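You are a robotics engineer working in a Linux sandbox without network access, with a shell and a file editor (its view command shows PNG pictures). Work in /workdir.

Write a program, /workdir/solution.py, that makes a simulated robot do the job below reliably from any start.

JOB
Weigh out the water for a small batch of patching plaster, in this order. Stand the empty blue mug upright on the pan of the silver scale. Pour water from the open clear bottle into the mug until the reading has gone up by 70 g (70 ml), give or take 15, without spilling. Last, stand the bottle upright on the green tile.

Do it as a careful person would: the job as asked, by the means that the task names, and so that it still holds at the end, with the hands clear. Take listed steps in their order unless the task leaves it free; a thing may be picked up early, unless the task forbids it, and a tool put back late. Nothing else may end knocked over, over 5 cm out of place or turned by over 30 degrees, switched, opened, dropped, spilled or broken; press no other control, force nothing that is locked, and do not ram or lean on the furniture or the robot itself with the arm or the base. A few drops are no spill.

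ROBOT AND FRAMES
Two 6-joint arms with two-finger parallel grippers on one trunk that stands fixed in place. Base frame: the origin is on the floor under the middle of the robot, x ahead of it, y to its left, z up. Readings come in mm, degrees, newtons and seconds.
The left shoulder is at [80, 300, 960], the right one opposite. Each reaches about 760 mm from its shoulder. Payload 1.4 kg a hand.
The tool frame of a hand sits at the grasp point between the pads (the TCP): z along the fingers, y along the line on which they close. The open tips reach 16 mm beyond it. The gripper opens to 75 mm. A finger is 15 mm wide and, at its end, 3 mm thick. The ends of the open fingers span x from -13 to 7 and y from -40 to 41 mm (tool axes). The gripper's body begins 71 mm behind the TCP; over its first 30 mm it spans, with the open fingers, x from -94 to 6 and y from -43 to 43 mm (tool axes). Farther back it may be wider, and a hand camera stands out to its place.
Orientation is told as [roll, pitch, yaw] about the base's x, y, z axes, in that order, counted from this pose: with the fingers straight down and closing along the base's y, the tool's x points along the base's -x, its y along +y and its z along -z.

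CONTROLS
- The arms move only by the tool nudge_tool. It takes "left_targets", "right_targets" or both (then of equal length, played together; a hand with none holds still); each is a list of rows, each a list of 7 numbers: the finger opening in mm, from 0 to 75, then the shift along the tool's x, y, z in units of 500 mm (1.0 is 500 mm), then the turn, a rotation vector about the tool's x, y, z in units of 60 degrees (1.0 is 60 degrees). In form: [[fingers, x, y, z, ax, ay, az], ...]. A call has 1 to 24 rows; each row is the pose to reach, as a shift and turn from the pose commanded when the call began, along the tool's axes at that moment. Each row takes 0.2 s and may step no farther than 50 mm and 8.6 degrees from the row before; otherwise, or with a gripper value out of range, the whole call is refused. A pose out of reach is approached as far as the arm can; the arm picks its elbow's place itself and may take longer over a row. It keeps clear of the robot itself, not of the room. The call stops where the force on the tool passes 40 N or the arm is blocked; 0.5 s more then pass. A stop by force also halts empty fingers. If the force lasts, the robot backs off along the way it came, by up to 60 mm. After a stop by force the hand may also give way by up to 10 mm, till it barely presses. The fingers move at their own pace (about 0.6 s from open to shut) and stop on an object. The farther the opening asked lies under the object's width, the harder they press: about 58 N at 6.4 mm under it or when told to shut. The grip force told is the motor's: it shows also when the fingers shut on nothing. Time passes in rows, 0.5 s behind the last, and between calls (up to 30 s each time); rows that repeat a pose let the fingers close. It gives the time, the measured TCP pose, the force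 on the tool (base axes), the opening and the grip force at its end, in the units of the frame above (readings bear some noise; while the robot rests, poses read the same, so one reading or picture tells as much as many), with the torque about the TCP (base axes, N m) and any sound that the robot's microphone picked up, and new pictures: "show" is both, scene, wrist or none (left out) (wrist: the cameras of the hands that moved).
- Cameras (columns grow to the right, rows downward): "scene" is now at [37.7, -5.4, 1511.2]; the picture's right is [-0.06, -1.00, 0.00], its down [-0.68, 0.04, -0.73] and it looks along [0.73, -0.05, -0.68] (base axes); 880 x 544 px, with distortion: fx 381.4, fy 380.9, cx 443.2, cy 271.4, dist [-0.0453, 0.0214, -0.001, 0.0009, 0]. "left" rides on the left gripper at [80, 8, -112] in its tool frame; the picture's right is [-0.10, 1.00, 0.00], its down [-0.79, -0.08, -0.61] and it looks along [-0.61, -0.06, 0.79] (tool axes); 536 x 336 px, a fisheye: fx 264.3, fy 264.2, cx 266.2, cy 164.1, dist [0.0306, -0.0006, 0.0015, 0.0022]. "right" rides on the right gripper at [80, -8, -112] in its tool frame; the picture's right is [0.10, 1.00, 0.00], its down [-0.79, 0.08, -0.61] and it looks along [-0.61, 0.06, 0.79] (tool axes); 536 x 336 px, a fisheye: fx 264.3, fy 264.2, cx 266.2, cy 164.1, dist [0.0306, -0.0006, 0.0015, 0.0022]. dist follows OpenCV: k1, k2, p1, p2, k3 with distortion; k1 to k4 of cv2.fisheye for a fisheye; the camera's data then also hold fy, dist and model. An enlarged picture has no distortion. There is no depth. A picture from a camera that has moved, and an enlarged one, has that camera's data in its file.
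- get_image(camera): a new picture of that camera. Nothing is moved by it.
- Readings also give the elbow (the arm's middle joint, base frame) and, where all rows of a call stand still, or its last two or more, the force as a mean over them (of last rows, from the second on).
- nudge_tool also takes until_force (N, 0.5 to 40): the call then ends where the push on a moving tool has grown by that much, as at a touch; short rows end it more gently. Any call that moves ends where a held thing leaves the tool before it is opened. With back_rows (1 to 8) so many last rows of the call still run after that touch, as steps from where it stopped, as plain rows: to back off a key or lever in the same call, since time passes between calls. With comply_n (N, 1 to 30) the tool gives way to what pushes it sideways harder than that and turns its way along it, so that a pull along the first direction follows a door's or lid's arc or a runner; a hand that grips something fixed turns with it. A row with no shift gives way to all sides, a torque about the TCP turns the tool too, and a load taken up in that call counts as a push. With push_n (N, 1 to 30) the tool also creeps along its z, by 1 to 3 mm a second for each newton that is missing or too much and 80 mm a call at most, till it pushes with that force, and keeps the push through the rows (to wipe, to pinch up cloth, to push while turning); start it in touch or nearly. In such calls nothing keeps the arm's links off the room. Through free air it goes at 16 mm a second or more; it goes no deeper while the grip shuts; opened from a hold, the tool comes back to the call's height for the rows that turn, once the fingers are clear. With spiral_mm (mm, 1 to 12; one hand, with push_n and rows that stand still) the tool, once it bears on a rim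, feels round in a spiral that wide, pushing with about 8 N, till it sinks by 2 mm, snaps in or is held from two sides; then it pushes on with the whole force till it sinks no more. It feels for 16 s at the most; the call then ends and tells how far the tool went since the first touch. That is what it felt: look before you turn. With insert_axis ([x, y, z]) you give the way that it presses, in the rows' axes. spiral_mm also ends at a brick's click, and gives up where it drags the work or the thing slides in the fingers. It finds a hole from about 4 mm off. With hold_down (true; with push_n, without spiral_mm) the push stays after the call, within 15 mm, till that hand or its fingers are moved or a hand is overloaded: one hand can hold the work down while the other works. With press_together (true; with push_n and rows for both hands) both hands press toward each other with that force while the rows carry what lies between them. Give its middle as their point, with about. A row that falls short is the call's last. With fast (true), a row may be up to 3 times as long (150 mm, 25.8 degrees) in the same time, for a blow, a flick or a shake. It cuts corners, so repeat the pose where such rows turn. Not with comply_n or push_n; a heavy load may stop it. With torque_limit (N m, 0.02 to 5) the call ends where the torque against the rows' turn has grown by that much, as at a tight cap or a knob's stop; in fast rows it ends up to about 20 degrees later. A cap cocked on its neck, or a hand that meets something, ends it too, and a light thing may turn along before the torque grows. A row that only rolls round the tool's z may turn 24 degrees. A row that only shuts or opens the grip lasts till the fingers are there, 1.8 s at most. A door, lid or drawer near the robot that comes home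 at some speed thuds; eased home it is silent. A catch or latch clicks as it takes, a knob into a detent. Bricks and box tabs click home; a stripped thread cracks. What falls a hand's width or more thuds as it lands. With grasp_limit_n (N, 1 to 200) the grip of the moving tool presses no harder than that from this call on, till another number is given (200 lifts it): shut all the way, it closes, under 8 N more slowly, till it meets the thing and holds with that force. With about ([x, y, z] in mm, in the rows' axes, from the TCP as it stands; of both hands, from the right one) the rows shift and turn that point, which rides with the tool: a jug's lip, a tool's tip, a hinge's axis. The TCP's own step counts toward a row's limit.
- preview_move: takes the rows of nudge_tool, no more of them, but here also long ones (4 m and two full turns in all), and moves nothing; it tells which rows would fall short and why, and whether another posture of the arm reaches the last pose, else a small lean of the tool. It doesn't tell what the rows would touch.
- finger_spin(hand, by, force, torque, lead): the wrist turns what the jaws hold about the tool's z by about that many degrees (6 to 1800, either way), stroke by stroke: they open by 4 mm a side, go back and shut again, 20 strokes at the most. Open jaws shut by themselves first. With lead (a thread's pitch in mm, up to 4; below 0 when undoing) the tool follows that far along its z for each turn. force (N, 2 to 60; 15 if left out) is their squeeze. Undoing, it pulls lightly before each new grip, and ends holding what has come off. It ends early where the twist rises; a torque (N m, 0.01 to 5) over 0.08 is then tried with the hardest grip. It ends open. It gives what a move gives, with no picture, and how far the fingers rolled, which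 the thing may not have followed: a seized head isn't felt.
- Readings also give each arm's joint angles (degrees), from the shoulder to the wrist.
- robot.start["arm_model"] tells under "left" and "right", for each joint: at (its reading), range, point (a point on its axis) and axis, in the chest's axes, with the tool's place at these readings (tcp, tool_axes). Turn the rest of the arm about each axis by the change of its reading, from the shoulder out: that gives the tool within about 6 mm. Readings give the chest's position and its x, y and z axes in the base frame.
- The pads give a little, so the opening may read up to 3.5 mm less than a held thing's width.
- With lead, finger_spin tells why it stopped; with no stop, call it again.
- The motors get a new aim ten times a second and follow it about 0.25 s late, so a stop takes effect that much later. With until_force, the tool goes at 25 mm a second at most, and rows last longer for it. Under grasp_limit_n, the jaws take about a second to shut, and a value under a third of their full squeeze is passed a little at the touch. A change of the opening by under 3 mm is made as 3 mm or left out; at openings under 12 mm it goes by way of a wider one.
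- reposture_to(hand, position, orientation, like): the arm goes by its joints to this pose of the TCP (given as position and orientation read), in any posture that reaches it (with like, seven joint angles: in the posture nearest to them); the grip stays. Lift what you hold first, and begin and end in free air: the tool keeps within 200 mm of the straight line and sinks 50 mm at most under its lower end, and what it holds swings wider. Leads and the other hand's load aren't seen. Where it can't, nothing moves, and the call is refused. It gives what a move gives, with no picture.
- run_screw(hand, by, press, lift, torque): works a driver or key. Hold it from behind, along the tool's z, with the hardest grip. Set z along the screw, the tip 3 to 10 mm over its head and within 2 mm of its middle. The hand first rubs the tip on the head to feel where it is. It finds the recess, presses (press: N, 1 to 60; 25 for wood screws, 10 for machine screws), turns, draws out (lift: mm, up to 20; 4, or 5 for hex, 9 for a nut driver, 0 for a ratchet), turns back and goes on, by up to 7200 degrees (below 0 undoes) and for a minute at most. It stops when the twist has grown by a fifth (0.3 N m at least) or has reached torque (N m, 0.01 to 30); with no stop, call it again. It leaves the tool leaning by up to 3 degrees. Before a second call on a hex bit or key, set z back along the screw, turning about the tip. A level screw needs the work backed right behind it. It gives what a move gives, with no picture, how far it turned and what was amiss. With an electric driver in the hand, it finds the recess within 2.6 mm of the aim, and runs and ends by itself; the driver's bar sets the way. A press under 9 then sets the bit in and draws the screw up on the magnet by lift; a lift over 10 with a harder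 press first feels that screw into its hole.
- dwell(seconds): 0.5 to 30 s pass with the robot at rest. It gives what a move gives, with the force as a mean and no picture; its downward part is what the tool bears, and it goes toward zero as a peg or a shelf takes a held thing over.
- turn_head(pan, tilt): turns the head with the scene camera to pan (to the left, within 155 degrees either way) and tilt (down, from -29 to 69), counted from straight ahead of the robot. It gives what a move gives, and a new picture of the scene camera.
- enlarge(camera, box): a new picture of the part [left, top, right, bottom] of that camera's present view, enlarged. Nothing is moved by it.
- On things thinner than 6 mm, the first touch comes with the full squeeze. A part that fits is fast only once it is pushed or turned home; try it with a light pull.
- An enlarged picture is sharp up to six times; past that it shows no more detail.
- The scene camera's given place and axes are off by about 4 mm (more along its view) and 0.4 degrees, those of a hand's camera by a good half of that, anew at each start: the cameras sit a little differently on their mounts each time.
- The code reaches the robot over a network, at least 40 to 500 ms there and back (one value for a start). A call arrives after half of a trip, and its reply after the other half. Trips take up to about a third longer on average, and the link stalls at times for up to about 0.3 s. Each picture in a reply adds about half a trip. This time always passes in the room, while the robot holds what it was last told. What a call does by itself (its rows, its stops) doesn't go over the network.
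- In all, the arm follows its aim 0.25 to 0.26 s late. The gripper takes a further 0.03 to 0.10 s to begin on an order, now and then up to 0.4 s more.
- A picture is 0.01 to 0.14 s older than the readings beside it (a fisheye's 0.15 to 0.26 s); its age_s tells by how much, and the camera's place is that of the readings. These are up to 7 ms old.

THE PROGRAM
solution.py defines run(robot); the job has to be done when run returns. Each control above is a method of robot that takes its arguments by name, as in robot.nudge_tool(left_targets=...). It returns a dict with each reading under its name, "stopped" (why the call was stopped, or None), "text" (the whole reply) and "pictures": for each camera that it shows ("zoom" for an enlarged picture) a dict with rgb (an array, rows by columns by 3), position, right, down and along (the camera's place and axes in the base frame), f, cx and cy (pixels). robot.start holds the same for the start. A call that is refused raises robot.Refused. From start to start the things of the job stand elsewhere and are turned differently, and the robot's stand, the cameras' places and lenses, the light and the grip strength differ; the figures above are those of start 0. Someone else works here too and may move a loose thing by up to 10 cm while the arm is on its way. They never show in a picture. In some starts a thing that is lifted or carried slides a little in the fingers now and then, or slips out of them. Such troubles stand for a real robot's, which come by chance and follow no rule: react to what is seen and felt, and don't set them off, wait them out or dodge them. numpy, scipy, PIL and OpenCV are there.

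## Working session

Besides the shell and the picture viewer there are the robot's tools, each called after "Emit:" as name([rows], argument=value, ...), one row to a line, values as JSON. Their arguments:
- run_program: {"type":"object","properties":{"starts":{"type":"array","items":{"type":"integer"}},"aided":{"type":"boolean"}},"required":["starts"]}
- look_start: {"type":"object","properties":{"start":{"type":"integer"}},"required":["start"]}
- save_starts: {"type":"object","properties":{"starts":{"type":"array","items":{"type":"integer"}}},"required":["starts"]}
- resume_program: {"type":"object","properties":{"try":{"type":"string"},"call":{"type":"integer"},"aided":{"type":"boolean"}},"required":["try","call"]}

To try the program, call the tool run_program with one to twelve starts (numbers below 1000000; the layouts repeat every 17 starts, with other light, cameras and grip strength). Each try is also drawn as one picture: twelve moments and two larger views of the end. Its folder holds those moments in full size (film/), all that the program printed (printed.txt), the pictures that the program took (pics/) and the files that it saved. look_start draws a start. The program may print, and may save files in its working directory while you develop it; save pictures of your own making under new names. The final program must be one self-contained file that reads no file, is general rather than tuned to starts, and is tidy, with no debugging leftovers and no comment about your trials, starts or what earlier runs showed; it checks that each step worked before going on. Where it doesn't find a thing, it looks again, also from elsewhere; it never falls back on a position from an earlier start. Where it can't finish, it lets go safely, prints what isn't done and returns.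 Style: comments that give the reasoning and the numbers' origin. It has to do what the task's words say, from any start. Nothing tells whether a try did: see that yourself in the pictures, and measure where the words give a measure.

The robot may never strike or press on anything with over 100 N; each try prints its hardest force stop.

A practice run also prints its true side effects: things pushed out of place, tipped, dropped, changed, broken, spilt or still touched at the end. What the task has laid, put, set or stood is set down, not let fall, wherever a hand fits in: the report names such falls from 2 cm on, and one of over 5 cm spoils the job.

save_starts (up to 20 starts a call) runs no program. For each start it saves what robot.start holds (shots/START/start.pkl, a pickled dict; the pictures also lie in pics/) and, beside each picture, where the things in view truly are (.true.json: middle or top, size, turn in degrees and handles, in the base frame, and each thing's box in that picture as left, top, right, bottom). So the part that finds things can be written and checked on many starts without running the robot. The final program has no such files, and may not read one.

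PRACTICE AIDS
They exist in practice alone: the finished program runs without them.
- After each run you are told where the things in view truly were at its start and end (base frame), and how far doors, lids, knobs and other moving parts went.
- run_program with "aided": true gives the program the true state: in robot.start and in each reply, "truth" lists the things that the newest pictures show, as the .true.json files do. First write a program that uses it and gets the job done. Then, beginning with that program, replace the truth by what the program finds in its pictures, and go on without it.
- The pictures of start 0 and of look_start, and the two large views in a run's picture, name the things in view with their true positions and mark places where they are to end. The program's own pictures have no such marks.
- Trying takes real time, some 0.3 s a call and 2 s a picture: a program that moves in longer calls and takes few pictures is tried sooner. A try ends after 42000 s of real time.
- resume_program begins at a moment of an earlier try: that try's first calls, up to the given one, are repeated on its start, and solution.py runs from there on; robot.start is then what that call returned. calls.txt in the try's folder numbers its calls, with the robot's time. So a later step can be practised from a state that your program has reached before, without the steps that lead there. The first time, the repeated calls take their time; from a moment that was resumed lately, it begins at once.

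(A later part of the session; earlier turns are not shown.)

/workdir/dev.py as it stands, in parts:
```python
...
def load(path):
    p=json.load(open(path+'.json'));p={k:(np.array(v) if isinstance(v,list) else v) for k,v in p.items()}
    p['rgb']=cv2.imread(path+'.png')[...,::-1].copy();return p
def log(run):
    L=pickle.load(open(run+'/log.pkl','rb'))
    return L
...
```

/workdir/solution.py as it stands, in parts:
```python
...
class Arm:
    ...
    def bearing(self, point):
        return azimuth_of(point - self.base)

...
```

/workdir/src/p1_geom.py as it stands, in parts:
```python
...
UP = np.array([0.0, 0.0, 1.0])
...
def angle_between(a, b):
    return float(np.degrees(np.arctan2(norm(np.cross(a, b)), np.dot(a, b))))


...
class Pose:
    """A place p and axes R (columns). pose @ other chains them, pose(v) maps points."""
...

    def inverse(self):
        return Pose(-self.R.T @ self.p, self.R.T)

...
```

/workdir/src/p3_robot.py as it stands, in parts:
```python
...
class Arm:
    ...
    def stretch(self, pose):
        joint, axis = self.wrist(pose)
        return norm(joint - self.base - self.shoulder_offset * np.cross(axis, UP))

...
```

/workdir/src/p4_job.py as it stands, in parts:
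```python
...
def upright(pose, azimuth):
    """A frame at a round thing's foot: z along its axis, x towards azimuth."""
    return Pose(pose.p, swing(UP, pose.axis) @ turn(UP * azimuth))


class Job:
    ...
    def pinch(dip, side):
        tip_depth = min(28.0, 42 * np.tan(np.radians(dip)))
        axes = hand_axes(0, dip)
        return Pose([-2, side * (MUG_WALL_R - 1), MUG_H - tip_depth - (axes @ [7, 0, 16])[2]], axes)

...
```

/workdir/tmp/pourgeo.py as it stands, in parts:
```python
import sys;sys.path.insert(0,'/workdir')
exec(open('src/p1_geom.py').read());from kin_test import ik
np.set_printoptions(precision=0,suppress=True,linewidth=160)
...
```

```bash
cd /workdir && cat src/p4_job.py && cat src/exp3.py && cat src/devwrap.py
```

```text
# ---------------------------------------------------------------- the job

# Slack for the fits (mm, then degrees). The head camera's axes are good to half a degree;
# those of a hand's camera only to the several degrees by which the arm's readings err.
STANDING = (40, 40, 8, 0.4, 0.4, 10)
FIRST_LOOK = (80, 80, 30, 5, 5, 1)
NEXT_LOOK = (15, 15, 15, 1.5, 1.5, 1)
HELD = (20, 20, 20, 10, 10, 10)
GOOD_FIT = 0.4

MUG_KG, BOTTLE_KG = 0.3, 0.2
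BOTTLE_GRIP_N = 20
BOTTLE_DIP, BOTTLE_GRIP_HEIGHT = 20.0, 90.0

HAND_POINTS = np.array(
    [[x, y, z] for x in np.linspace(-94, 6, 6) for y in (-45, 0, 45) for z in (-71, -101)]
    + [[x, y, z] for y in (-41, 41) for x, z in ((7, 16), (-13, 16), (-50, -25), (6, -25))]
    + [[x, y, z] for x in (70, 105) for y in (-25, 10) for z in (-100, -140)], float)
BOTTLE_POINTS = np.array([r * level(a) + h * UP for a in range(0, 360, 20) for r, h in (
    (BOTTLE_R, 0), (BOTTLE_R, 45), (BOTTLE_R, 90), (BOTTLE_R, 112), (BOTTLE_R, 135), (23, 157),
    (MOUTH_R, 178), (MOUTH_R, BOTTLE_H))])


def upright(pose, azimuth):
    """A frame at a round thing's foot: z along its axis, x towards azimuth."""
    return Pose(pose.p, swing(UP, pose.axis) @ turn(UP * azimuth))


class Job:
    def __init__(self, robot):
        self.link = Link(robot)
        self.head = Camera(self.link, "scene")
        self.left, self.right = Arm(self.link, "left"), Arm(self.link, "right")
        self.worktop = WORKTOP
        self.display = None

    # ------------------------------------------------------------ finding things

    def foot_height(self, thing):
        return self.worktop + {Display: SCALE_H, Tile: TILE[2]}.get(thing, 0.0)

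    def inspect(self, thing, guess):
        """The head's close look at a thing that stands near guess; None if it isn't there."""
        picture = self.head.zoom(guess(thing.middle), thing.size)
        if thing in (Mug, Bottle):
            pose, share = locate(picture, thing, guess, (30, 30, 0), STANDING)
        else:
            size = TILE if thing is Tile else DISPLAY
            reach = [thing.size] * 2
            starts = [guess] + green_rectangles(picture, size, guess.p, reach, thing.size / 110)
            pose, share = max((refine(picture, thing, start, STANDING) for start in starts[:3]),
                              key=lambda fit: fit[1])
        return pose if share > GOOD_FIT else None

    def candidates(self, picture, thing):
        centre = np.array([560.0, 0.0, self.foot_height(thing)])
        reach = (330, 660, 0)           # all of the worktop that the arms can reach
        if thing in (Tile, Display):
            return green_rectangles(picture, TILE if thing is Tile else DISPLAY, centre, reach, 2)
        shifts = grid(4, *reach)
        scores = search(picture, thing, Pose(centre), shifts)
        return [Pose(centre + shift) for shift in peaks(scores, shifts, 4, 50)]

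    def find(self, thing):
        """Search the worktop with the head, from other directions too if need be."""
        for pan, tilt in ((0, 48), (25, 45), (-25, 45), (0, 58)):
            for guess in self.candidates(self.head.point(pan, tilt), thing)[:4]:
                pose = self.inspect(thing, guess)
                if pose:
                    return pose
        raise Failed(f"no {thing.__name__.lower()} was found standing on the worktop")

    def find_again(self, thing, pose):
        return self.inspect(thing, pose) or self.find(thing)

    def look(self, arm, thing, guess, first=False):
        """The thing as the hand's camera sees it, which is how it lies to the fingers."""
        slack, reach = NEXT_LOOK, (15, 15, 15)
        if first:
            slack = FIRST_LOOK
            guess, _ = locate(arm.camera.wide(), thing, guess, (125, 125, 36), slack)
        picture = arm.camera.zoom(guess(thing.middle), 0.75 * thing.size)
        pose, share = locate(picture, thing, guess, reach, slack)
        if share < GOOD_FIT:
            raise Lost(f"the {arm.side} hand doesn't see the {thing.__name__.lower()}")
        return pose, picture

    def approach(self, arm, thing, pose, azimuth, stations):
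        """Go through the stations (hand pose in the thing's frame, tolerance), looking at each."""
        for station, tolerance in stations:
            for _ in range(4):
                arm.settle(upright(pose, azimuth) @ station, 0.8 * tolerance)
                pose, _ = self.look(arm, thing, pose)
                if arm.near(upright(pose, azimuth) @ station, tolerance, tolerance):
                    break
            else:
                if not arm.near(upright(pose, azimuth) @ station, 2 * tolerance, 2 * tolerance):
                    raise Lost(f"the {arm.side} hand can't get to the {thing.__name__.lower()}")
        return pose

    def in_hand(self, arm, thing, hold):
        """How the thing lies in the fingers now, given how it lay."""
        hand = arm.pose
        guess = hand @ hold
        picture = arm.camera.zoom(guess(thing.middle), 0.75 * thing.size)
        pose, share = locate(picture, thing, guess, (20, 20, 30), HELD)
        if share < GOOD_FIT:
            raise Lost(f"the {thing.__name__.lower()} isn't in the fingers")
        return hand.inverse() @ pose

    def set_down(self, arm, kg, most):
        """Lower the hand until it no longer follows, then let the support take the weight."""
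        floor, short = arm.pose.p[2] - most, 0
        for count in range(int(most / 4) + 12):
            before = arm.pose.p[2]
            arm.command([arm.aim + -2 * UP, arm.aim + -4 * UP])
            short = short + 1 if before - arm.pose.p[2] < 1.6 else 0
            if short >= 2 and count >= 3 or arm.pose.p[2] < floor:
                break
        arm.bear(-0.7 * kg)

    # ------------------------------------------------------------ the steps

    def clear_the_view(self):
        for arm in (self.left, self.right):
            now = arm.pose
            raised = Pose([*now.p[:2], max(now.p[2], self.worktop + 130)],
                          turn(-20 * level(arm.bearing(now.p) + 90)) @ now.R)
            arm.move(raised, arm.parked(), step=40, degrees=7.5)

    @staticmethod
    def pinch(dip, side):
        tip_depth = min(28.0, 42 * np.tan(np.radians(dip)))
        axes = hand_axes(0, dip)
        return Pose([-2, side * (MUG_WALL_R - 1), MUG_H - tip_depth - (axes @ [7, 0, 16])[2]], axes)

    def pick_mug(self):
        arm = self.left
        mug = self.find(Mug)
        pan = Pose(self.display(PAN_FROM_DISPLAY))
        for dip in range(40, 10, -5):
            if all(arm.stretch(upright(place + 30 * UP, arm.bearing(place.p)) @ self.pinch(dip, 1))
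                   < arm.LONGEST - 8 for place in (mug, pan)):
                break
        azimuth = arm.bearing(mug.p)
        lookout = upright(mug, azimuth) @ Pose([-115, 0, MUG_H + 30], hand_axes(0, max(dip, 30)))
        arm.move(lookout + 60 * UP, lookout)
        mug, picture = self.look(arm, Mug, mug, first=True)
        azimuth = arm.bearing(mug.p)
        frame = upright(mug, azimuth_of(mug.p - picture.eye))
        blue = picture.blue()[0] > 0.15
        handle = {s: lookup(np.float32(blue), picture.project(frame(
            [[0, s * y, z] for y in range(46, 78, 2) for z in range(25, 86, 4)]))).mean()
            for s in (1, -1)}
        side = -1 if handle[1] > handle[-1] + 0.03 else 1
        pinch = self.pinch(dip, side)
        arm.opening = 54.0
        mug = self.approach(arm, Mug, mug, azimuth, [(pinch + [-25, 0, 40], 4), (pinch, 2.5)])
        hold = arm.pose.inverse() @ mug
        arm.fingers(0)
        arm.bear(MUG_KG)
        arm.move(arm.pose + 30 * UP, step=10)
        hold = self.in_hand(arm, Mug, hold)
        return hold, dip

    def place_mug(self, hold):
        arm = self.left
        arm.move(arm.pose + 30 * UP, step=15)
        self.display = self.find_again(Display, self.display)
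        pan = self.display(PAN_FROM_DISPLAY)
        mug = arm.pose @ hold
        R = turn(UP * (arm.bearing(pan) - arm.bearing(mug.p))) @ swing(mug.axis, UP) @ mug.R
        arm.move(Pose(pan + 45 * UP, R) @ hold.inverse(), step=20)
        for _ in range(3):
            hold = self.in_hand(arm, Mug, hold)
            guess = arm.pose @ hold
            seen, share = locate(self.head.zoom(guess(Mug.middle), Mug.size), Mug, guess,
                                 (25, 25, 25), (20, 20, 20, 5, 5, 1))
            error = pan + 18 * UP - seen.p
            arm.move(arm.pose.turned(swing(seen.axis, UP), guess.p) + error, step=10)
            if norm(error) < 6:
                break
        self.set_down(arm, MUG_KG, 45)
        arm.fingers(40)
        arm.move(arm.pose + 50 * UP, step=12)
        arm.move(arm.pose + 50 * UP - 110 * level(arm.bearing(pan)), arm.parked())
        self.mug = self.inspect(Mug, Pose(pan))

    def pick_bottle(self):
        arm = self.right
        bottle = self.find(Bottle)
        grip = Pose([3, 0, BOTTLE_GRIP_HEIGHT], hand_axes(0, BOTTLE_DIP))
        lookout = upright(bottle, arm.bearing(bottle.p)) @ (grip + [-150, 0, 35])
        arm.move(lookout + 50 * UP, lookout)
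        seen, _ = self.look(arm, Bottle, bottle, first=True)
        seen = self.approach(arm, Bottle, seen, arm.bearing(seen.p),
                             [(grip + [-70, 0, 5], 3), (grip + [-35, 0, 0], 2.5), (grip, 3)])
        self.misread = seen(Bottle.middle) - bottle(Bottle.middle), swing(UP, seen.axis)
        hold = arm.pose.inverse() @ seen
        arm.fingers(0, grasp_limit_n=BOTTLE_GRIP_N)
        arm.bear(BOTTLE_KG)
        arm.move(arm.pose + 30 * UP, step=10)
        return self.in_hand(arm, Bottle, hold)

    def pouring_pose(self, mug, azimuth, hold, tilt):
        """The hand's pose with the bottle tilted to the left of azimuth, its lip over the mug."""
        bottle = Pose(np.zeros(3), turn(-X * tilt))
        hand = bottle @ hold.inverse()
        lip = bottle(BOTTLE_H * UP + MOUTH_R * Y)
        back = 12 + np.interp(tilt, (0, 55), (85, 0))
        shift = -back * Y - lip
        points = np.vstack([bottle(BOTTLE_POINTS), hand(HAND_POINTS)]) + shift
        outside = np.maximum(np.linalg.norm(flat(points), axis=1) - 88, 0)
        lowest = np.maximum(MUG_H + 12 - 2.5 * outside, 45)
        return upright(mug, azimuth) @ (hand + shift + np.max(lowest - points[:, 2]) * UP)


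def run(robot):
    j=Job(robot);j.clear_the_view()
    j.display=j.find(Display);tile=j.find(Tile)
    hold,dip=j.pick_mug();say('hold',hold.p,rotvec_of(hold.R),dip)
    j.place_mug(hold)
    hold=j.pick_bottle();arm=j.right
    az=arm.bearing(j.mug.p)
    def canon(hold):
        b=arm.pose@hold;u=hold.axis;x=unit(Z-(Z@u)*u);return Pose(hold.p,np.column_stack([x,np.cross(u,x),u]))
    hold=canon(hold);say('hold',hold.p,hold.axis)
    arm.move(arm.pose+40*UP,step=15)
    mug=Pose(j.mug.p+j.misread[0],j.misread[1])
    arm.move(j.pouring_pose(mug,az,hold,0),step=20)
    mug,_=j.look(arm,Mug,mug,True)
    j.head.wide()
    arm.follow([j.pouring_pose(mug,az,hold,t) for t in np.arange(3,61,3)])
    for t in np.arange(60,104,1.0):
        arm.move(j.pouring_pose(mug,az,hold,t))
        j.head.zoom(j.display.p,45)
        if t%10==0:
            j.head.zoom(j.mug.p+[0,-50,100],150);arm.camera.wide();hold=canon(j.in_hand(arm,Bottle,hold));say('hold',hold.p,hold.axis)
        b=arm.pose@hold;say('STEP',t,angle_between(b.axis,mug.axis),_TRUTH['water bottle']['centre'],_TRUTH['water bottle']['tilt'],'lip',upright(mug,az).inverse()(b(UP*192+13*Y)),'cen',upright(mug,az).inverse()(b(UP*96)),turn(-UP*az)@(true_pose(Bottle)[0]-true_pose(Mug)[0]+47.5*UP))
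        if t%3==0 and t>75:
            for i in range(2): j.link.call('dwell',seconds=1);j.head.zoom(j.display.p,45)
    arm.follow([j.pouring_pose(mug,az,hold,t) for t in np.arange(100,-1,-4)])
    b=arm.pose@hold
    R=turn(UP*(arm.bearing(tile.p)-az))@b.R
    arm.move(Pose(tile.p+j.misread[0]+60*UP,R)@hold.inverse(),step=20)
    arm.settle(Pose(tile.p+j.misread[0]+20*UP,R)@hold.inverse())
    j.head.zoom(tile.p+70*UP,150);arm.camera.wide()
    j.set_down(arm,0.05,45);arm.fingers(75)
    arm.move(arm.pose+-70*level(arm.bearing(tile.p)),step=10);arm.move(arm.pose+100*UP,arm.parked())
    j.head.zoom(tile.p+70*UP,150)
# ---- dev only
import pickle, traceback
np.set_printoptions(precision=1, suppress=True, linewidth=200)
_LOG = []; _TRUTH = {}; _OUT = open('dev.txt', 'w')
def say(*a): print(*a, file=_OUT, flush=True)
class Spy:
    def __init__(s, robot):
        s.robot = robot; s.start = robot.start; s.Refused = robot.Refused; s.t = 0
        for t in robot.start.get('truth', []): _TRUTH[t['name']] = t
    def __getattr__(s, name):
        def f(**k):
            r = getattr(s.robot, name)(**k)
            for t in r.get('truth', []): _TRUTH[t['name']] = t
            who = '/'.join(x.name for x in traceback.extract_stack()[:-1] if x.filename.endswith('solution.py') and x.name not in ('call', 'run', '<module>', 'command', 'follow'))
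            s.t = r.get('time_s', s.t)
            _LOG.append(dict(n=len(_LOG) + 1, name=name, tag=who, t=s.t, read={a: b for a, b in r.items() if a != 'pictures'}, truth=dict(_TRUTH),
                 pics={c: {a: (b if a != 'rgb' else cv2.imencode('.png', b)[1]) for a, b in p.items()} for c, p in (r.get('pictures') or {}).items()}))
            if name == 'nudge_tool':
                h = 'left' if 'left_targets' in k else 'right'
                say(len(_LOG), 't', s.t, who, h[0], len(k[h + '_targets']), np.array(r[h + '_position']), 'F', np.array(r[h + '_contact_force']), 'w', r[h + '_width'], r[h + '_grip_force'], 'q', np.round(r[h + '_joint angles'])[3:])
            odd = [l for l in r['text'].split('\n') if 'reach' in l or 'sound' in l or 'heard' in l]
            if r.get('stopped') or odd: say('  !!', len(_LOG), r.get('stopped'), odd)
            return r
        return f
def true_pose(thing):
    t = _TRUTH.get({'Mug': 'mug', 'Bottle': 'water bottle', 'Tile': 'wall tile', 'Display': 'tint scale pan'}[thing.__name__])
    if not t: return None
    if thing is Mug: return np.array(t['centre']) - 19 * level(t['yaw']), 47.5, t['tilt']
    if thing is Bottle: return np.array(t['centre']), 96, t['tilt']
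    if thing is Tile: return np.array(t['centre']), -4, 0
    return np.array(t['top']) - [104, 0, 0], 0, 0
_locate, _refine, _depth = locate, refine, [0]
def _note(picture, thing, fit):
    tp = true_pose(thing)
    _LOG[-1].setdefault('fits', []).append((thing.__name__, fit[0].p, fit[0].R, fit[1]))
    say('   ', len(_LOG), _LOG[-1]['tag'].split('/', 1)[-1], thing.__name__, fit[0].p, 'axis', fit[0].axis[:2] * 57.3, 'tilt %.1f q %.2f' % (fit[0].tilt, fit[1]), *(('err', fit[0](tp[1] * UP) - tp[0], 'truetilt', tp[2]) if tp else ()))
def locate(picture, thing, *a, **k):
    _depth[0] += 1
    try: fit = _locate(picture, thing, *a, **k)
    finally: _depth[0] -= 1
    _note(picture, thing, fit); return fit
def refine(picture, thing, *a, **k):
    fit = _refine(picture, thing, *a, **k)
    if not _depth[0]: _note(picture, thing, fit)
    return fit
_run = run
def run(robot):
    try: _run(Spy(robot))
    finally: pickle.dump(_LOG, open('log.pkl', 'wb'))
```

```bash
cd /workdir && cat src/p2_vision.py && cat dev.py
```

```text
# ---------------------------------------------------------------- pictures

class Picture:
    """One picture with its lens model and the colour maps that the finders use."""

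    def __init__(self, data):
        self.data = data
        self.eye = np.asarray(data["position"], float)
        self.axes = np.column_stack([data["right"], data["down"], data["along"]])
        self.rgb = cv2.GaussianBlur(data["rgb"].astype(np.float32), (0, 0), 0.6)

    def project(self, points):
        data = self.data
        x, y, z = np.moveaxis((np.asarray(points, float) - self.eye) @ self.axes, -1, 0)
        if data.get("model") == "fisheye":
            r = np.hypot(x, y) + 1e-9
            t = np.arctan2(r, z)
            s = t * np.polyval([*data["dist"][::-1], 1.0], t * t) / r
            x, y = x * s, y * s
        else:
            z = np.maximum(z, 1.0)
            x, y = x / z, y / z
            if "dist" in data:
                k1, k2, p1, p2, k3 = data["dist"]
                r2 = x * x + y * y
                s = 1 + k1 * r2 + k2 * r2 ** 2 + k3 * r2 ** 3
                x, y = (x * s + 2 * p1 * x * y + p2 * (r2 + 2 * x * x),
                        y * s + p1 * (r2 + 2 * y * y) + 2 * p2 * x * y)
        return np.stack([data["cx"] + data["f"] * x,
                         data["cy"] + data.get("fy", data["f"]) * y], -1)

    def contains(self, pixels, margin=2):
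        size = np.array(self.rgb.shape[1::-1])
        return np.all((pixels >= margin) & (pixels <= size - 1 - margin), -1)

    def pixels_per_mm(self, point):
        return self.data["f"] / norm(point - self.eye)

    def blue(self):
        """(how blue, whatever the brightness; a linear contrast that places edges truly).

        Mug and stripes give 0.5 to 0.7, the handle 0.3, and wood, white and teal about 0.
        """
        r, g, b = np.moveaxis(self.rgb, -1, 0)
        return np.minimum((b - r) / (b + r + 8), 2 * (b - g) / (b + g + 8)), b - r

    def green(self):
        """The same pair for green; being reckoned against red, it is low on all woods."""
        r, g, b = np.moveaxis(self.rgb, -1, 0)
        return np.log((g + 4) / (np.maximum(r, 0.9 * b) + 4)), g - r


def lookup(image, pixels, outside=0.0, order=1):
    return map_coordinates(image, [pixels[..., 1], pixels[..., 0]], order=order, cval=outside)


def arc(eye, radius, height, towards, count=25, far=False):
    """Edge points of a ring's near side as (place, tangent, way into the colour).

    towards is that way as (outward, upward). With far, it is the ring's other side.
    """
    half = np.arccos(min(radius / norm(flat(eye)), 1.0))
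    a = np.linspace(-0.93, 0.93, count)
    a = np.arctan2(eye[1], eye[0]) + (np.pi + a * (np.pi - half) if far else a * half)
    out = np.column_stack([np.cos(a), np.sin(a), 0 * a])
    return np.hstack([radius * out + height * UP, np.cross(UP, out),
                      towards[0] * out + towards[1] * UP])


def flanks(eye, radius, heights):
    """Edge points of a cylinder's two outlines."""
    half = np.degrees(np.arccos(min(radius / norm(flat(eye)), 1.0)))
    outs = [level(azimuth_of(eye) + side * half) for side in (-1, 1)]
    return np.array([[*(radius * out + h * UP), *UP, *-out] for out in outs for h in heights])


def on_wall(radius, angles, heights):
    """Points of a cylinder as (towards the eye, sideways, up)."""
    return [[*(radius * level(a))[:2], h] for a in angles for h in heights]


class Mug:
    """Blue outside, white inside; the pose is that of the middle of its foot."""
    colour, least, middle, size = Picture.blue, 0.2, 70 * UP, 105.0
    inside = on_wall(MUG_R, (-55, -25, 0, 25, 55), (30, 50, 70, 88))
    outside = ([[0, s * (MUG_R + 7), h] for s in (-1, 1) for h in (40, 60, 85)]
               + on_wall(MUG_R, (-50, -25, 0, 25, 50), (MUG_H + 8,)))

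    @staticmethod
    def edges(eye):
        parts = [flanks(eye, np.interp(h, (10, 90), (MUG_FOOT_R, MUG_R)), [h])
                 for h in np.linspace(10, 90, 20)]
        parts += [arc(eye, MUG_FOOT_R - 1, 1.5, (-0.3, 1), 12),
                  arc(eye, MUG_WALL_R, MUG_H, (1, -0.5) if eye[2] > MUG_H + 30 else (0, -1), 30)]
        if eye[2] > MUG_H + 60:
            parts.append(arc(eye, MUG_WALL_R, MUG_H, (1, 0), 10, far=True))
        return np.vstack(parts)


class Bottle:
    """The clear plastic hardly shows, so the bottle is known by its label's blue rings."""
    colour, least, middle, size = Picture.blue, 0.15, 112 * UP, 100.0
    inside = on_wall(BOTTLE_R, np.linspace(-66, 66, 11), (124,))
    outside = (on_wall(BOTTLE_R, np.linspace(-50, 50, 5), (111, 135))
               + [[0, s * (BOTTLE_R + 7), 124] for s in (-1, 1)] * 2)

    @staticmethod
    def edges(eye):
        rings = [arc(eye, BOTTLE_R, h, (0, way))
                 for stripe in STRIPES for h, way in zip(stripe, (1, -1))]
        return np.vstack(rings + [flanks(eye, BOTTLE_R, np.linspace(121.5, 126.5, 6))])


def rectangle(length, width):
    """Edge points of a level rectangle, coloured within."""
    rows = []
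    for along, across, a, b in ((X, Y, length, width), (Y, X, width, length)):
        for side in (-1, 1):
            rows += [[*(t * a * along + side * b / 2 * across), *along, *(-side * across)]
                     for t in np.linspace(-0.45, 0.45, 20)]
    return np.array(rows)


class Tile:
    """The pose is that of the middle of its top."""
    colour, least, middle, size = Picture.green, -0.05, 0 * UP, 110.0

    @staticmethod
    def edges(eye):
        # The glaze runs half way down the sides, which shows where they face the eye.
        rows = rectangle(*TILE[:2])
        rows[np.einsum("ij,ij->i", eye - rows[:, :3], rows[:, 6:]) < 0, 2] -= TILE[2] / 2
        return rows


class Display:
    """The pose is that of the window's middle, with x pointing to the pan."""
    colour, least, middle, size = Picture.green, -0.15, 0 * UP, 55.0

    @staticmethod
    def edges(eye):
        return rectangle(*DISPLAY)


def search(picture, thing, guess, shifts):
    """Score a round thing at guess + each shift: blue where it should be, and only there."""
    blue = np.clip(thing.colour(picture)[0] / (1.6 * thing.least + 0.05), 0, 1)
    feet = guess.p + shifts
    sideways = unit(np.cross(guess.axis, picture.eye - feet))
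    frames = np.stack([np.cross(sideways, guess.axis), sideways,
                       np.broadcast_to(guess.axis, feet.shape)], 1)

    def share(points):
        pixels = picture.project(feet[:, None] + np.array(points) @ frames)
        return lookup(blue, pixels, order=0).mean(1)

    return share(thing.inside) - 1.5 * share(thing.outside)


def find_edges(picture, maps, thing, pose, span):
    """For each model edge point in view, the colour's edge within span mm across it."""
    purity, contrast = maps
    rows = thing.edges(pose.inverse()(picture.eye))
    at, along, into = (picture.project(pose(rows[:, :3] + 0.2 * way))
                       for way in (0, rows[:, 3:6], rows[:, 6:]))
    normal = unit((along - at) @ [[0, 1], [-1, 0]] + 1e-9)
    normal *= np.sign(np.sum(normal * (into - at), 1))[:, None]
    seen = picture.contains(at)
    rows, at, normal = rows[seen], at[seen], normal[seen]
    scale = picture.pixels_per_mm(pose(thing.middle))
    reach = max(2.5, span * scale)
    steps = np.arange(-reach, reach + 0.01, 0.25)

    def profile(image, offset):
        pixels = at[:, None] + (steps + offset)[:, None] * normal[:, None]
        return np.nan_to_num(lookup(image, pixels, np.nan), nan=-999.0)

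    behind, ahead = profile(contrast, -1.0), profile(contrast, 1.0)
    pure = np.max([profile(purity, depth) for depth in (1.0, 2.5, 2 * scale)], 0)
    rise = np.where((behind > -999) & (pure > thing.least), ahead - behind, 0)
    best = np.argmax(rise * (1 - 0.5 * (steps / reach) ** 2), 1)
    strength = rise[np.arange(len(best)), best]
    good = strength > max(4.0, 0.15 * np.percentile(strength, 80) if len(best) else 0)
    return rows[good, :3], (at + steps[best, None] * normal)[good], normal[good], len(best)


def refine(picture, thing, start, slack, prior=None, spans=(8, 5, 3, 2, 1.5)):
    """Fit the thing's edges to the picture. Returns (pose, share of its edges that match).

    slack is how far the pose may plausibly lie from prior: mm along and degrees about x, y, z.
    Edges of handles, fingers and shadows are outliers, which Tukey's weights drop.
    """
    prior = prior or start
    pivot = prior(thing.middle)
    maps = thing.colour(picture)
    scale = picture.pixels_per_mm(pivot)
    slack = np.array(slack, float)

    def pose_of(q):
        return prior.turned(turn(q[3:]), pivot) + q[:3]

    q = np.r_[start(thing.middle) - pivot, rotvec_of(start.R @ prior.R.T)]
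    for span in spans:
        points, pixels, normals, count = find_edges(picture, maps, thing, pose_of(q), span)
        if len(points) < 12:
            return start, 0.0

        def misfit(q):
            return np.sum((picture.project(pose_of(q)(points)) - pixels) * normals, 1)

        for shrink in (1.2, 0.8, 0.6):
            limit = max(1.5, shrink * span * scale)
            error = misfit(q)
            slope = np.column_stack([(misfit(q + 0.05 * e) - error) / 0.05 for e in np.eye(6)])
            weight = np.clip(1 - (error / limit) ** 2, 0, 1) ** 2 / (0.7 * limit) ** 2
            q = q - np.linalg.solve(slope.T @ (weight[:, None] * slope) + np.diag(slack ** -2),
                                    slope.T @ (weight * error) + q / slack ** 2)
    matched = np.sum(np.abs(misfit(q)) < max(1.0, 0.6 * scale))
    return pose_of(q), matched / max(count, 50)


def grid(step, *half_widths):
    axes = [np.arange(-(h // step), h // step + 1) * step for h in half_widths]
    return np.stack(np.meshgrid(*axes, indexing="ij"), -1).reshape(-1, 3)


def peaks(scores, shifts, count, apart):
    """The best few shifts, no two of them closer than apart."""
    scores, found = scores.copy(), []
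    while len(found) < count and scores.max() > 0.15:
        found.append(shifts[np.argmax(scores)])
        scores[np.linalg.norm(shifts - found[-1], axis=1) < apart] = -1
    return found


def locate(picture, thing, guess, reach, slack):
    """A round thing within reach (x, y, z) of guess: a coarse search, then the edge fit."""
    shifts = grid(max(2.5, max(reach) / 30), *reach)
    fits = [refine(picture, thing, guess + shift, slack, guess)
            for shift in peaks(search(picture, thing, guess, shifts), shifts, 3, 8)]
    return max(fits, key=lambda fit: fit[1], default=(guess, 0.0))


def top_view(picture, image, pose, half_x, half_y, step):
    """The image as seen from straight above the plane of pose: x upward, y to the left."""
    xs, ys = (np.arange(half, -half - 1e-6, -step) for half in (half_x, half_y))
    x, y = np.meshgrid(xs, ys, indexing="ij")
    return lookup(image, picture.project(pose(np.stack([x, y, 0 * x], -1))), np.nan)


def green_rectangles(picture, size, centre, reach, step):
    """Poses of green patches of about this size near centre, best first, x along size[0]."""
    view = top_view(picture, picture.green()[0], Pose(centre), reach[0], reach[1], step)
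    view = np.nan_to_num(view, nan=-1.0)
    found = []
    # The camera's colour cast shifts all values, so several thresholds are tried.
    for threshold in np.arange(-0.16, 0.3, 0.04):
        mask = cv2.morphologyEx(np.uint8(view > threshold), cv2.MORPH_OPEN, np.ones((2, 2)))
        for contour in cv2.findContours(mask, cv2.RETR_LIST, cv2.CHAIN_APPROX_SIMPLE)[0]:
            corners = np.array(reach[:2]) - step * cv2.boxPoints(cv2.minAreaRect(contour))[:, ::-1]
            sides = sorted((corners[1] - corners[0], corners[2] - corners[1]), key=norm,
                           reverse=size[0] > size[1])
            lengths = np.array([norm(side) + step for side in sides])
            area = cv2.contourArea(cv2.convexHull(contour)) * step ** 2
            misfit = np.abs(np.log(lengths / size[:2])).sum() + 1 - area / np.prod(lengths)
            if misfit < 0.9:
                heading = (azimuth_of(sides[0]) + 90) % 180 - 90    # away from the robot
                found.append((misfit, Pose(centre + [*corners.mean(0), 0], turn(UP * heading))))
    poses = []
    for _, pose in sorted(found, key=lambda item: item[0]):
        if all(norm(pose.p - other.p) > 25 for other in poses):
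            poses.append(pose)
    return poses


def glyphs_in(picture, display):
    """The display's characters from left to right, each as a small patch of ink from 0 to 1."""
    view = top_view(picture, picture.rgb[..., 1], display,
                    DISPLAY[0] / 2 - 0.8, DISPLAY[1] / 2 - 1.2, 0.25)
    if np.isnan(view).any():
        return []
    paper = cv2.blur(cv2.dilate(view, np.ones((25, 25))), (25, 25))   # follows shadows
    ink = 1 - view / np.maximum(paper, 1)
    ink = np.clip(ink / max(np.percentile(ink, 97), 0.2), 0, 1)
    stats = cv2.connectedComponentsWithStats(np.uint8(ink > 0.55))[2][1:]
    patches = []
    for x, y, w, h, area in sorted(stats.tolist()):
        if area > 120:
            own = np.zeros((h, max(w, round(0.7 * h))), np.float32)
            left = (own.shape[1] - w) // 2
            own[:, left:left + w] = ink[y:y + h, x:x + w]
            patches.append(cv2.resize(own, (7, 10), interpolation=cv2.INTER_AREA))
    return patches


import json,cv2,numpy as np,pickle
def load(path):
    p=json.load(open(path+'.json'));p={k:(np.array(v) if isinstance(v,list) else v) for k,v in p.items()}
    p['rgb']=cv2.imread(path+'.png')[...,::-1].copy();return p
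def log(run):
    L=pickle.load(open(run+'/log.pkl','rb'))
    return L
def pic_of(l):
    p=dict(next(iter(l['pics'].values())));p['rgb']=cv2.imdecode(p['rgb'],1);return p
def sheet(ims,cols,w,out='tmp/a.png',labels=None):
    o=[]
    for i,im in enumerate(ims):
        s=w/im.shape[1];im=cv2.resize(np.ascontiguousarray(im).astype(np.uint8),(w,int(im.shape[0]*s)),interpolation=cv2.INTER_AREA if s<1 else cv2.INTER_CUBIC)
        if labels: cv2.putText(im,str(labels[i]),(3,12),0,0.42,(0,0,0),3);cv2.putText(im,str(labels[i]),(3,12),0,0.42,(255,255,0),1)
        o.append(im)
    rows=[]
    for i in range(0,len(o),cols):
        r=o[i:i+cols];h=max(x.shape[0] for x in r);r=[np.pad(x,((0,h-x.shape[0]),(0,0),(0,0))) for x in r]
        r+=[np.zeros((h,w,3),np.uint8)]*(cols-len(r));rows.append(np.hstack(r))
    cv2.imwrite(out,np.vstack(rows)[...,::-1])
def draw(pic,thing,pose,k=2,crop=None):
    im=cv2.resize(pic.data['rgb'],None,fx=k,fy=k,interpolation=cv2.INTER_CUBIC)
    r=thing.edges(pose.inverse()(pic.eye))
    for q in (pic.project(pose(r[:,:3]))+.5)*k-.5: cv2.circle(im,tuple((np.clip(q,-1e4,1e4)*16).round().astype(int)),16,(255,0,0),-1,cv2.LINE_AA,4)
    if crop:
        h=int(crop*pic.pixels_per_mm(pose(thing.middle))*k);c=(pic.project(pose(thing.middle))*k).astype(int);c=np.clip(c,0,im.shape[1::-1])
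        im=np.pad(im,((h,h),(h,h),(0,0)))[c[1]:c[1]+2*h,c[0]:c[0]+2*h]
    return im
```

```bash
cd /workdir && cat runs/005_start0/dev.txt | cut -c1-220
```

```text
1 t 3.6 clear_the_view/move l 15 [ 270.7  511.  1118.2] F [-0.3 -1.8 -0.9] w 75.0 0.1 q [108.  45.  90.  -0.]
2 t 7.3 clear_the_view/move r 15 [ 270.  -509.6 1117.6] F [-0.2  3.1 -3.2] w 75.0 0.1 q [108.  46.  90.  -1.]
    4 inspect/zoom Display [479.7  46.1 917.9] axis [-0.  0.] tilt 0.0 q 1.00 err [-0.3 -3.9  4.9] truetilt 0
    4 inspect/zoom Display [479.7  46.1 917.9] axis [-0.  0.] tilt 0.0 q 1.00 err [-0.3 -3.9  4.9] truetilt 0
    6 inspect/zoom Tile [ 429.  -214.4  908.4] axis [-0.4  0. ] tilt 0.4 q 1.00 err [ 0.1 -5.4  5.4] truetilt 0
    6 inspect/zoom Tile [ 429.  -214.4  908.4] axis [-0.4  0. ] tilt 0.4 q 1.00 err [ 0.1 -5.4  5.4] truetilt 0
    8 find/inspect/zoom Mug [524.1 240.7 897.7] axis [-0.1  0.7] tilt 0.7 q 0.67 err [ 0.1 -1.4  3.2] truetilt 0
9 t 16.1 pick_mug/move l 16 [ 411.5  259.5 1024.6] F [-0.2  0.  -0.4] w 75.0 0.0 q [121.  25.  89.   0.]
    10 look/wide Mug [521.7 238.  871.5] axis [ 6.9 -0.4] tilt 7.0 q 0.94 err [  3.6  -5.  -23.3] truetilt 0
    11 look/zoom Mug [521.6 239.1 871.2] axis [ 8.  -1.1] tilt 8.1 q 0.70 err [  4.3  -4.4 -23.8] truetilt 0
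12 t 19.5 pick_mug/approach/settle/move l 10 [515.7 274.3 996.3] F [-7.1 -0.6 -4.2] w 54.0 0.0 q [95. 31. 86. -4.]
13 t 20.3 pick_mug/approach/settle/move l 1 [516.9 277.3 996.7] F [-8.2 -0.8 -3. ] w 54.0 0.0 q [94. 32. 86. -4.]
    14 approach/look/zoom Mug [520.4 241.8 879.8] axis [ 7.9 -1.1] tilt 8.0 q 0.49 err [  3.1  -1.8 -15.1] truetilt 0
15 t 21.4 pick_mug/approach/settle/move l 1 [ 516.1  281.2 1001.1] F [-3.5  0.1 -2.7] w 54.0 0.1 q [92. 33. 86. -4.]
16 t 22.2 pick_mug/approach/settle/move l 1 [ 516.3  280.3 1002. ] F [ 1.4 -0.3  0. ] w 54.0 0.1 q [92. 33. 86. -4.]
    17 approach/look/zoom Mug [520.1 240.1 879.9] axis [ 7.4 -1. ] tilt 7.5 q 0.52 err [  2.4  -3.4 -15. ] truetilt 0
18 t 23.3 pick_mug/approach/settle/move l 1 [ 515.8  279.  1008.7] F [4.2 0.  1.5] w 54.0 0.0 q [92. 33. 86. -4.]
19 t 24.2 pick_mug/approach/settle/move l 1 [ 514.3  278.6 1005.2] F [3.4 0.6 1.4] w 54.0 0.1 q [93. 33. 86. -4.]
    20 approach/look/zoom Mug [519.9 239.7 879.8] axis [ 7.1 -1. ] tilt 7.2 q 0.51 err [  1.8  -3.8 -15.1] truetilt 0
21 t 26.1 pick_mug/approach/settle/move l 5 [532.9 275.3 971.7] F [1.5 0.2 3. ] w 54.0 0.2 q [97. 24. 86. -4.]
22 t 26.9 pick_mug/approach/settle/move l 1 [532.5 275.7 960.6] F [-4.3  0.5  0.4] w 54.0 0.1 q [98. 22. 86. -4.]
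    23 approach/look/zoom Mug [520.2 241.6 884.5] axis [ 6.4 -0.6] tilt 6.4 q 0.62 err [  1.5  -1.6 -10.2] truetilt 0
24 t 28.0 pick_mug/approach/settle/move l 1 [531.3 276.3 960.2] F [ 1.1 -0.2  0.6] w 54.0 0.0 q [98. 23. 86. -4.]
25 t 28.8 pick_mug/approach/settle/move l 1 [531.5 277.6 961.4] F [-0.6 -0.6 -2.4] w 54.0 0.1 q [98. 23. 86. -4.]
26 t 29.6 pick_mug/approach/settle/move l 1 [532.  278.6 964.6] F [ 0.8 -0.5 -2.4] w 54.0 0.0 q [98. 23. 86. -4.]
27 t 30.5 pick_mug/approach/settle/move l 1 [532.2 278.4 967.1] F [-0.7  1.1 -3.3] w 54.0 0.0 q [98. 23. 86. -4.]
    28 approach/look/zoom Mug [520.  242.5 885.4] axis [ 5.8 -0.1] tilt 5.8 q 0.60 err [ 0.9 -0.3 -9.4] truetilt 0
29 t 32.8 pick_mug/fingers l 5 [533.1 278.3 969.5] F [0.5 0.3 0.1] w 8.4 58.6 q [98. 23. 86. -4.]
30 t 34.2 pick_mug/bear l 4 [537.4 278.5 971.7] F [-1.1  0.4 -0.1] w 8.0 58.5 q [98. 21. 86. -4.]
31 t 35.6 pick_mug/move l 4 [537.2 279.4 990.9] F [-1.2  0.1 -5.5] w 6.6 57.7 q [93. 27. 86. -5.]
    32 in_hand/zoom Mug [538.3 238.2 904.1] axis [-0.6  0.8] tilt 1.0 q 0.57 err [ 1.2 -3.1 -9.4] truetilt 7
hold [ 56.2 -41.   66.3] [ -13.  -135.5    4. ] 40
33 t 37.1 place_mug/move l 3 [ 538.8  278.8 1023.2] F [-2.5 -0.6 -8.2] w 6.6 58.6 q [86. 34. 86. -4.]
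    34 find_again/inspect/zoom Display [479.7  46.2 917.6] axis [-0.  0.] tilt 0.1 q 1.00 err [-0.3 -3.8  4.6] truetilt 0
    34 find_again/inspect/zoom Display [479.7  46.2 917.6] axis [-0.  0.] tilt 0.0 q 1.00 err [-0.3 -3.8  4.6] truetilt 0
35 t 40.9 place_mug/move l 14 [ 591.8   94.2 1058.8] F [-8.9  2.8 -6.3] w 6.6 58.6 q [33. 58. 89. -5.]
    36 in_hand/zoom Mug [582.3  58.8 971.3] axis [-2.5 -0.8] tilt 2.6 q 0.74 err [ 0.3  1.1 -6.3] truetilt 8
    37 zoom Mug [585.5  53.9 985.1] axis [-7.1  0.5] tilt 7.2 q 0.68 err [-0.3 -2.7  7.2] truetilt 8
38 t 43.5 place_mug/move l 7 [ 587.7   90.1 1006.7] F [ 2.2 -0.8 -0.3] w 6.6 58.2 q [34. 59. 87. -4.]
    39 in_hand/zoom Mug [567.4  57.1 921.2] axis [ 3.8 -1.5] tilt 4.1 q 0.83 err [-0.3  3.1 -5.4] truetilt 1
    40 zoom Mug [572.3  50.3 930.4] axis [-0.4 -0.4] tilt 0.6 q 0.86 err [ 1.1 -2.7  3.9] truetilt 1
41 t 45.1 place_mug/move l 2 [ 585.3   91.9 1005.3] F [ 4.  -2.3 -1.1] w 6.6 58.0 q [34. 60. 87. -4.]
    42 in_hand/zoom Mug [563.7  58.6 919.9] axis [ 4.6 -1.2] tilt 4.7 q 0.79 err [ 0.6  4.9 -4.8] truetilt 1
    43 zoom Mug [567.3  50.  929.3] axis [ 0.4 -0.3] tilt 0.5 q 0.85 err [ 0.8 -3.   4.8] truetilt 1
44 t 46.9 place_mug/move l 3 [ 583.8   95.2 1006. ] F [ 4.7 -2.6 -1.9] w 6.6 58.2 q [35. 60. 87. -4.]
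45 t 47.9 place_mug/set_down l 2 [ 582.7   95.5 1004.2] F [ 7.9 -4.5  1. ] w 6.6 58.2 q [38. 58. 87. -4.]
46 t 49.0 place_mug/set_down l 2 [582.5  96.  998.6] F [ 1.5 -1.3 -3.8] w 6.6 58.3 q [40. 57. 87. -4.]
47 t 50.0 place_mug/set_down l 2 [582.8  96.  995.2] F [ 6.6 -2.6 -0.2] w 6.6 58.1 q [42. 55. 87. -4.]
48 t 51.0 place_mug/set_down l 2 [582.6  96.  993.1] F [ 7.2 -3.5  0.5] w 6.6 57.7 q [44. 54. 87. -4.]
49 t 52.1 place_mug/set_down l 2 [582.8  96.2 992.6] F [ 8.8 -3.3  1.3] w 6.6 58.3 q [46. 53. 86. -4.]
50 t 53.1 place_mug/set_down l 2 [582.5  96.3 992.1] F [ 8.1 -2.9  1.7] w 6.6 57.9 q [47. 52. 86. -4.]
51 t 54.2 place_mug/set_down/bear l 2 [580.4  97.6 992. ] F [ 8.5 -2.9  0.3] w 6.6 58.5 q [48. 51. 86. -4.]
52 t 56.1 place_mug/fingers l 5 [580.2  97.  994.8] F [-0.5 -0.2 -1.5] w 39.6 0.1 q [47. 52. 86. -4.]
53 t 58.0 place_mug/move l 6 [ 567.3  102.2 1047.2] F [ 9.7 -3.5  4.1] w 39.6 0.1 q [32. 65. 86. -4.]
```

```bash
cd /workdir && python - <<'E'
import re
s=open('src/p1_geom.py').read()
if '__sub__' not in s:
    s=s.replace("""    def inverse(self):""","""    def __sub__(self, shift):
        return Pose(self.p - shift, self.R)

    def inverse(self):""")
    open('src/p1_geom.py','w').write(s)
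E
cat > lib.py <<'E'
import numpy as np,glob
exec(''.join(open(f).read() for f in sorted(glob.glob('/workdir/src/p[1-4]*.py'))))
from dev import *
np.set_printoptions(precision=1, suppress=True, linewidth=200)
def pose_in(l,side):
    r=l['read'];R=Rotation.from_euler('xyz',r[side+'_orientation'],degrees=True).as_matrix()@np.diag([-1,1,-1]);return Pose(r[side+'_position'],R)
class FakeRobot:
    def __init__(s,n):
        import pickle
        s.start=pickle.load(open(f'/workdir/shots/{n}/start.pkl','rb'))
E
python - <<'E'
from lib import *
L=log('runs/005_start0')
j=Job(FakeRobot(0))
for l in L[26:53]:
    if l['name']=='nudge_tool':
        p=pose_in(l,'left');print(l['n'],p.p,'dip %.1f'%(90-angle_between(p.axis,-UP)),'stretch %.0f'%j.left.stretch(p),np.array(l['read']['left_joint angles']),l['truth']['mug']['centre'],l['truth']['mug']['tilt'])
print(L[30]['read']['text'])
E
```

```text
27 [532.2 278.4 967.1] dip 46.4 stretch 383 [ 1.4 15.6  0.  97.9 23.2 85.5 -4.1] [505.0, 241.0, 942.0] 0
29 [533.1 278.3 969.5] dip 46.0 stretch 384 [ 1.5 15.4  0.  97.9 22.9 85.5 -4.2] [506.0, 240.0, 943.0] 0
30 [537.4 278.5 971.7] dip 44.7 stretch 383 [ 1.5 15.4  0.  98.1 21.4 85.5 -4.4] [513.0, 240.0, 943.0] 3
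31 [537.2 279.4 990.9] dip 45.4 stretch 397 [ 1.4 15.3  0.  93.3 27.  85.8 -4.6] [518.0, 238.0, 961.0] 7
33 [ 538.8  278.8 1023.2] dip 45.2 stretch 417 [ 1.5 15.3  0.  86.1 34.  85.9 -4.5] [519.0, 238.0, 993.0] 7
35 [ 591.8   94.2 1058.8] dip 45.1 stretch 510 [21.1 44.6  0.  32.8 57.7 88.6 -4.9] [561.0, 59.0, 1025.0] 8
38 [ 587.7   90.1 1006.7] dip 52.0 stretch 508 [21.3 48.9  0.  34.  59.1 87.4 -4.2] [552.0, 55.0, 974.0] 1
41 [ 585.3   91.9 1005.3] dip 52.8 stretch 509 [21.  49.   0.  33.9 60.  86.9 -4.1] [548.0, 55.0, 972.0] 1
44 [ 583.8   95.2 1006. ] dip 52.9 stretch 507 [20.7 48.   0.  35.4 59.6 86.7 -4.1] [547.0, 58.0, 973.0] 1
45 [ 582.7   95.5 1004.2] dip 52.7 stretch 505 [20.7 46.8  0.  38.2 57.9 86.7 -4.1] [547.0, 59.0, 972.0] 1
46 [582.5  96.  998.6] dip 53.0 stretch 503 [20.6 46.3  0.  40.2 56.6 86.6 -4.1] [546.0, 59.0, 966.0] 1
47 [582.8  96.  995.2] dip 52.9 stretch 501 [20.7 45.9  0.  41.8 55.4 86.7 -4.1] [547.0, 59.0, 963.0] 1
48 [582.6  96.  993.1] dip 52.6 stretch 498 [20.7 45.1  0.  43.9 53.8 86.7 -4.1] [547.0, 59.0, 961.0] 1
49 [582.8  96.2 992.6] dip 52.2 stretch 496 [20.6 44.3  0.  45.5 52.6 86.4 -4.1] [547.0, 59.0, 961.0] 0
50 [582.5  96.3 992.1] dip 51.9 stretch 495 [20.5 43.7  0.  46.7 51.6 86.3 -4.1] [547.0, 59.0, 961.0] 1
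51 [580.4  97.6 992. ] dip 52.1 stretch 493 [20.4 43.   0.  48.  51.3 86.1 -4. ] [545.0, 60.0, 961.0] 0
52 [580.2  97.  994.8] dip 52.0 stretch 494 [20.5 43.1  0.  47.2 51.9 86.2 -3.9] [545.0, 60.0, 960.0] 0
53 [ 567.3  102.2 1047.2] dip 51.5 stretch 510 [20.4 44.6  0.  32.2 64.9 86.  -3.9] [545.0, 60.0, 960.0] 0
time_s: 35.6
left_position: [537.2, 279.4, 990.9]
left_orientation: [0.3, -44.6, -7.8]
left_contact_force: [-1.2, 0.1, -5.5]
left_moment: [0.09, -0.07, 0.01]
left_width: 6.6
left_grip_force: 57.7
left_joint angles: [1.4, 15.3, 0.0, 93.3, 27.0, 85.8, -4.6]
left_elbow: [150.0, 297.8, 1215.1]
right_position: [270.0, -510.4, 1118.5]
right_orientation: [-0.6, -54.4, -44.1]
right_contact_force: [0.0, 0.5, -0.8]
right_moment: [0.0, 0.03, -0.04]
right_width: 75.0
right_grip_force: 0.1
right_joint angles: [-45.1, -27.9, 0.0, 108.1, 45.4, 89.8, -0.6]
right_elbow: [-13.0, -227.1, 1193.0]
left joints allow a turn about the tool's z of: [110.0, -120.0]
chest position: [-0.1, -0.0, 959.9]
chest axes: [[1.0, 0.0, 0.0], [0.0, 1.0, 0.0], [0.0, 0.0, 1.0]]
head pan, tilt: [0.0, 48.0]
```

```bash
cd /workdir && python - <<'E'
s=open('src/p4_job.py').read()
s=s.replace("for dip in range(40, 10, -5):\n            if all(arm.stretch(upright(place + 30 * UP, arm.bearing(place.p)) @ self.pinch(dip, 1))","for dip in range(40, 15, -5):\n            if all(arm.stretch(upright(place + 30 * UP, arm.bearing(place.p)) @ self.pinch(dip + 12, 1))")
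open('src/p4_job.py','w').write(s)
E
cat > build.sh <<'E'
#!/bin/bash
cd /workdir; cat src/p[1-4]*.py ${1:-src/p5_run.py} src/devwrap.py > solution.py; python -m py_compile solution.py
E
chmod +x build.sh; ./build.sh src/exp3.py
```

```text
(no output)
```

Emit:
run_program(starts=[0], aided=true)

```text
start 0: the program ran to its end; ended at 214 s after 246 calls; force stops 0; side effects: none; picture: runs/006_start0/film.png
truly, at the start (base frame, mm): mug middle [505.0, 241.0, 942.0], turned -175.0 degrees; tint scale pan top [584.0, 50.0, 913.0], turned -90.0 degrees; water bottle middle [569.0, -119.0, 991.0], turned 155.0 degrees; wall tile middle [429.0, -209.0, 899.0], turned -12.0 degrees; water bottle cap middle [546.0, -250.0, 901.0], turned -90.0 degrees; small mixing paddle middle [543.0, -400.0, 908.0], turned -90.0 degrees; tint scale tare button middle [480.0, -5.0, 914.0], slid to -0.0 (shut 0.0, open 2.0); tint scale middle [566.0, 50.0, 904.0], turned -90.0 degrees; right worktop cabinet top drawer middle [644.0, -520.0, 774.0], slid to 0.0 (shut 0.0, open 439.0); proud brass screw middle [720.0, -330.0, 948.0], slid to 0.0 (shut 0.0, open 21.0); middle worktop cabinet drawer middle [644.0, 85.0, 774.0], slid to 0.0 (shut 0.0, open 439.0); proud black screw middle [720.0, -260.0, 948.0], slid to 0.0 (shut 0.0, open 21.0); filled drywall patch middle [750.0, 320.0, 901.0], turned -86.0 degrees
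truly, at the end (base frame, mm): mug middle [570.0, 54.0, 960.0], turned 167.0 degrees; tint scale pan top [584.0, 50.0, 913.0], turned -90.0 degrees; water bottle middle [436.0, -205.0, 999.0], turned 149.0 degrees; wall tile middle [429.0, -209.0, 899.0], turned -12.0 degrees; small mixing paddle middle [543.0, -400.0, 908.0], turned -90.0 degrees; water bottle cap middle [546.0, -250.0, 901.0], turned -90.0 degrees
truly, parts that move: tint scale tare button slides from 0 (shut) to 2 (open) mm: -0 at the start, -0 to -0 on the way, -0 at the end; right worktop cabinet top drawer slides from 0 (shut) to 439 (open) mm: 0 at the start, 0 to 0 on the way, 0 at the end; proud brass screw slides from 0 (shut) to 21 (open) mm: 0 at the start, 0 to 0 on the way, 0 at the end; middle worktop cabinet drawer slides from 0 (shut) to 439 (open) mm: 0 at the start, 0 to 0 on the way, 0 at the end; proud black screw slides from 0 (shut) to 21 (open) mm: 0 at the start, 0 to 0 on the way, 0 at the end; moisture meter switch slides from 0 (shut) to 14 (open) mm: 0 at the start, 0 to 0 on the way, 0 at the end; sunk screw slides from 0 (shut) to 21 (open) mm: 18.9 at the start, 18.9 to 18.9 on the way, 18.9 at the end; heat gun switch slides from 0 (shut) to 14 (open) mm: 0 at the start, 0 to 0 on the way, 0 at the end
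```

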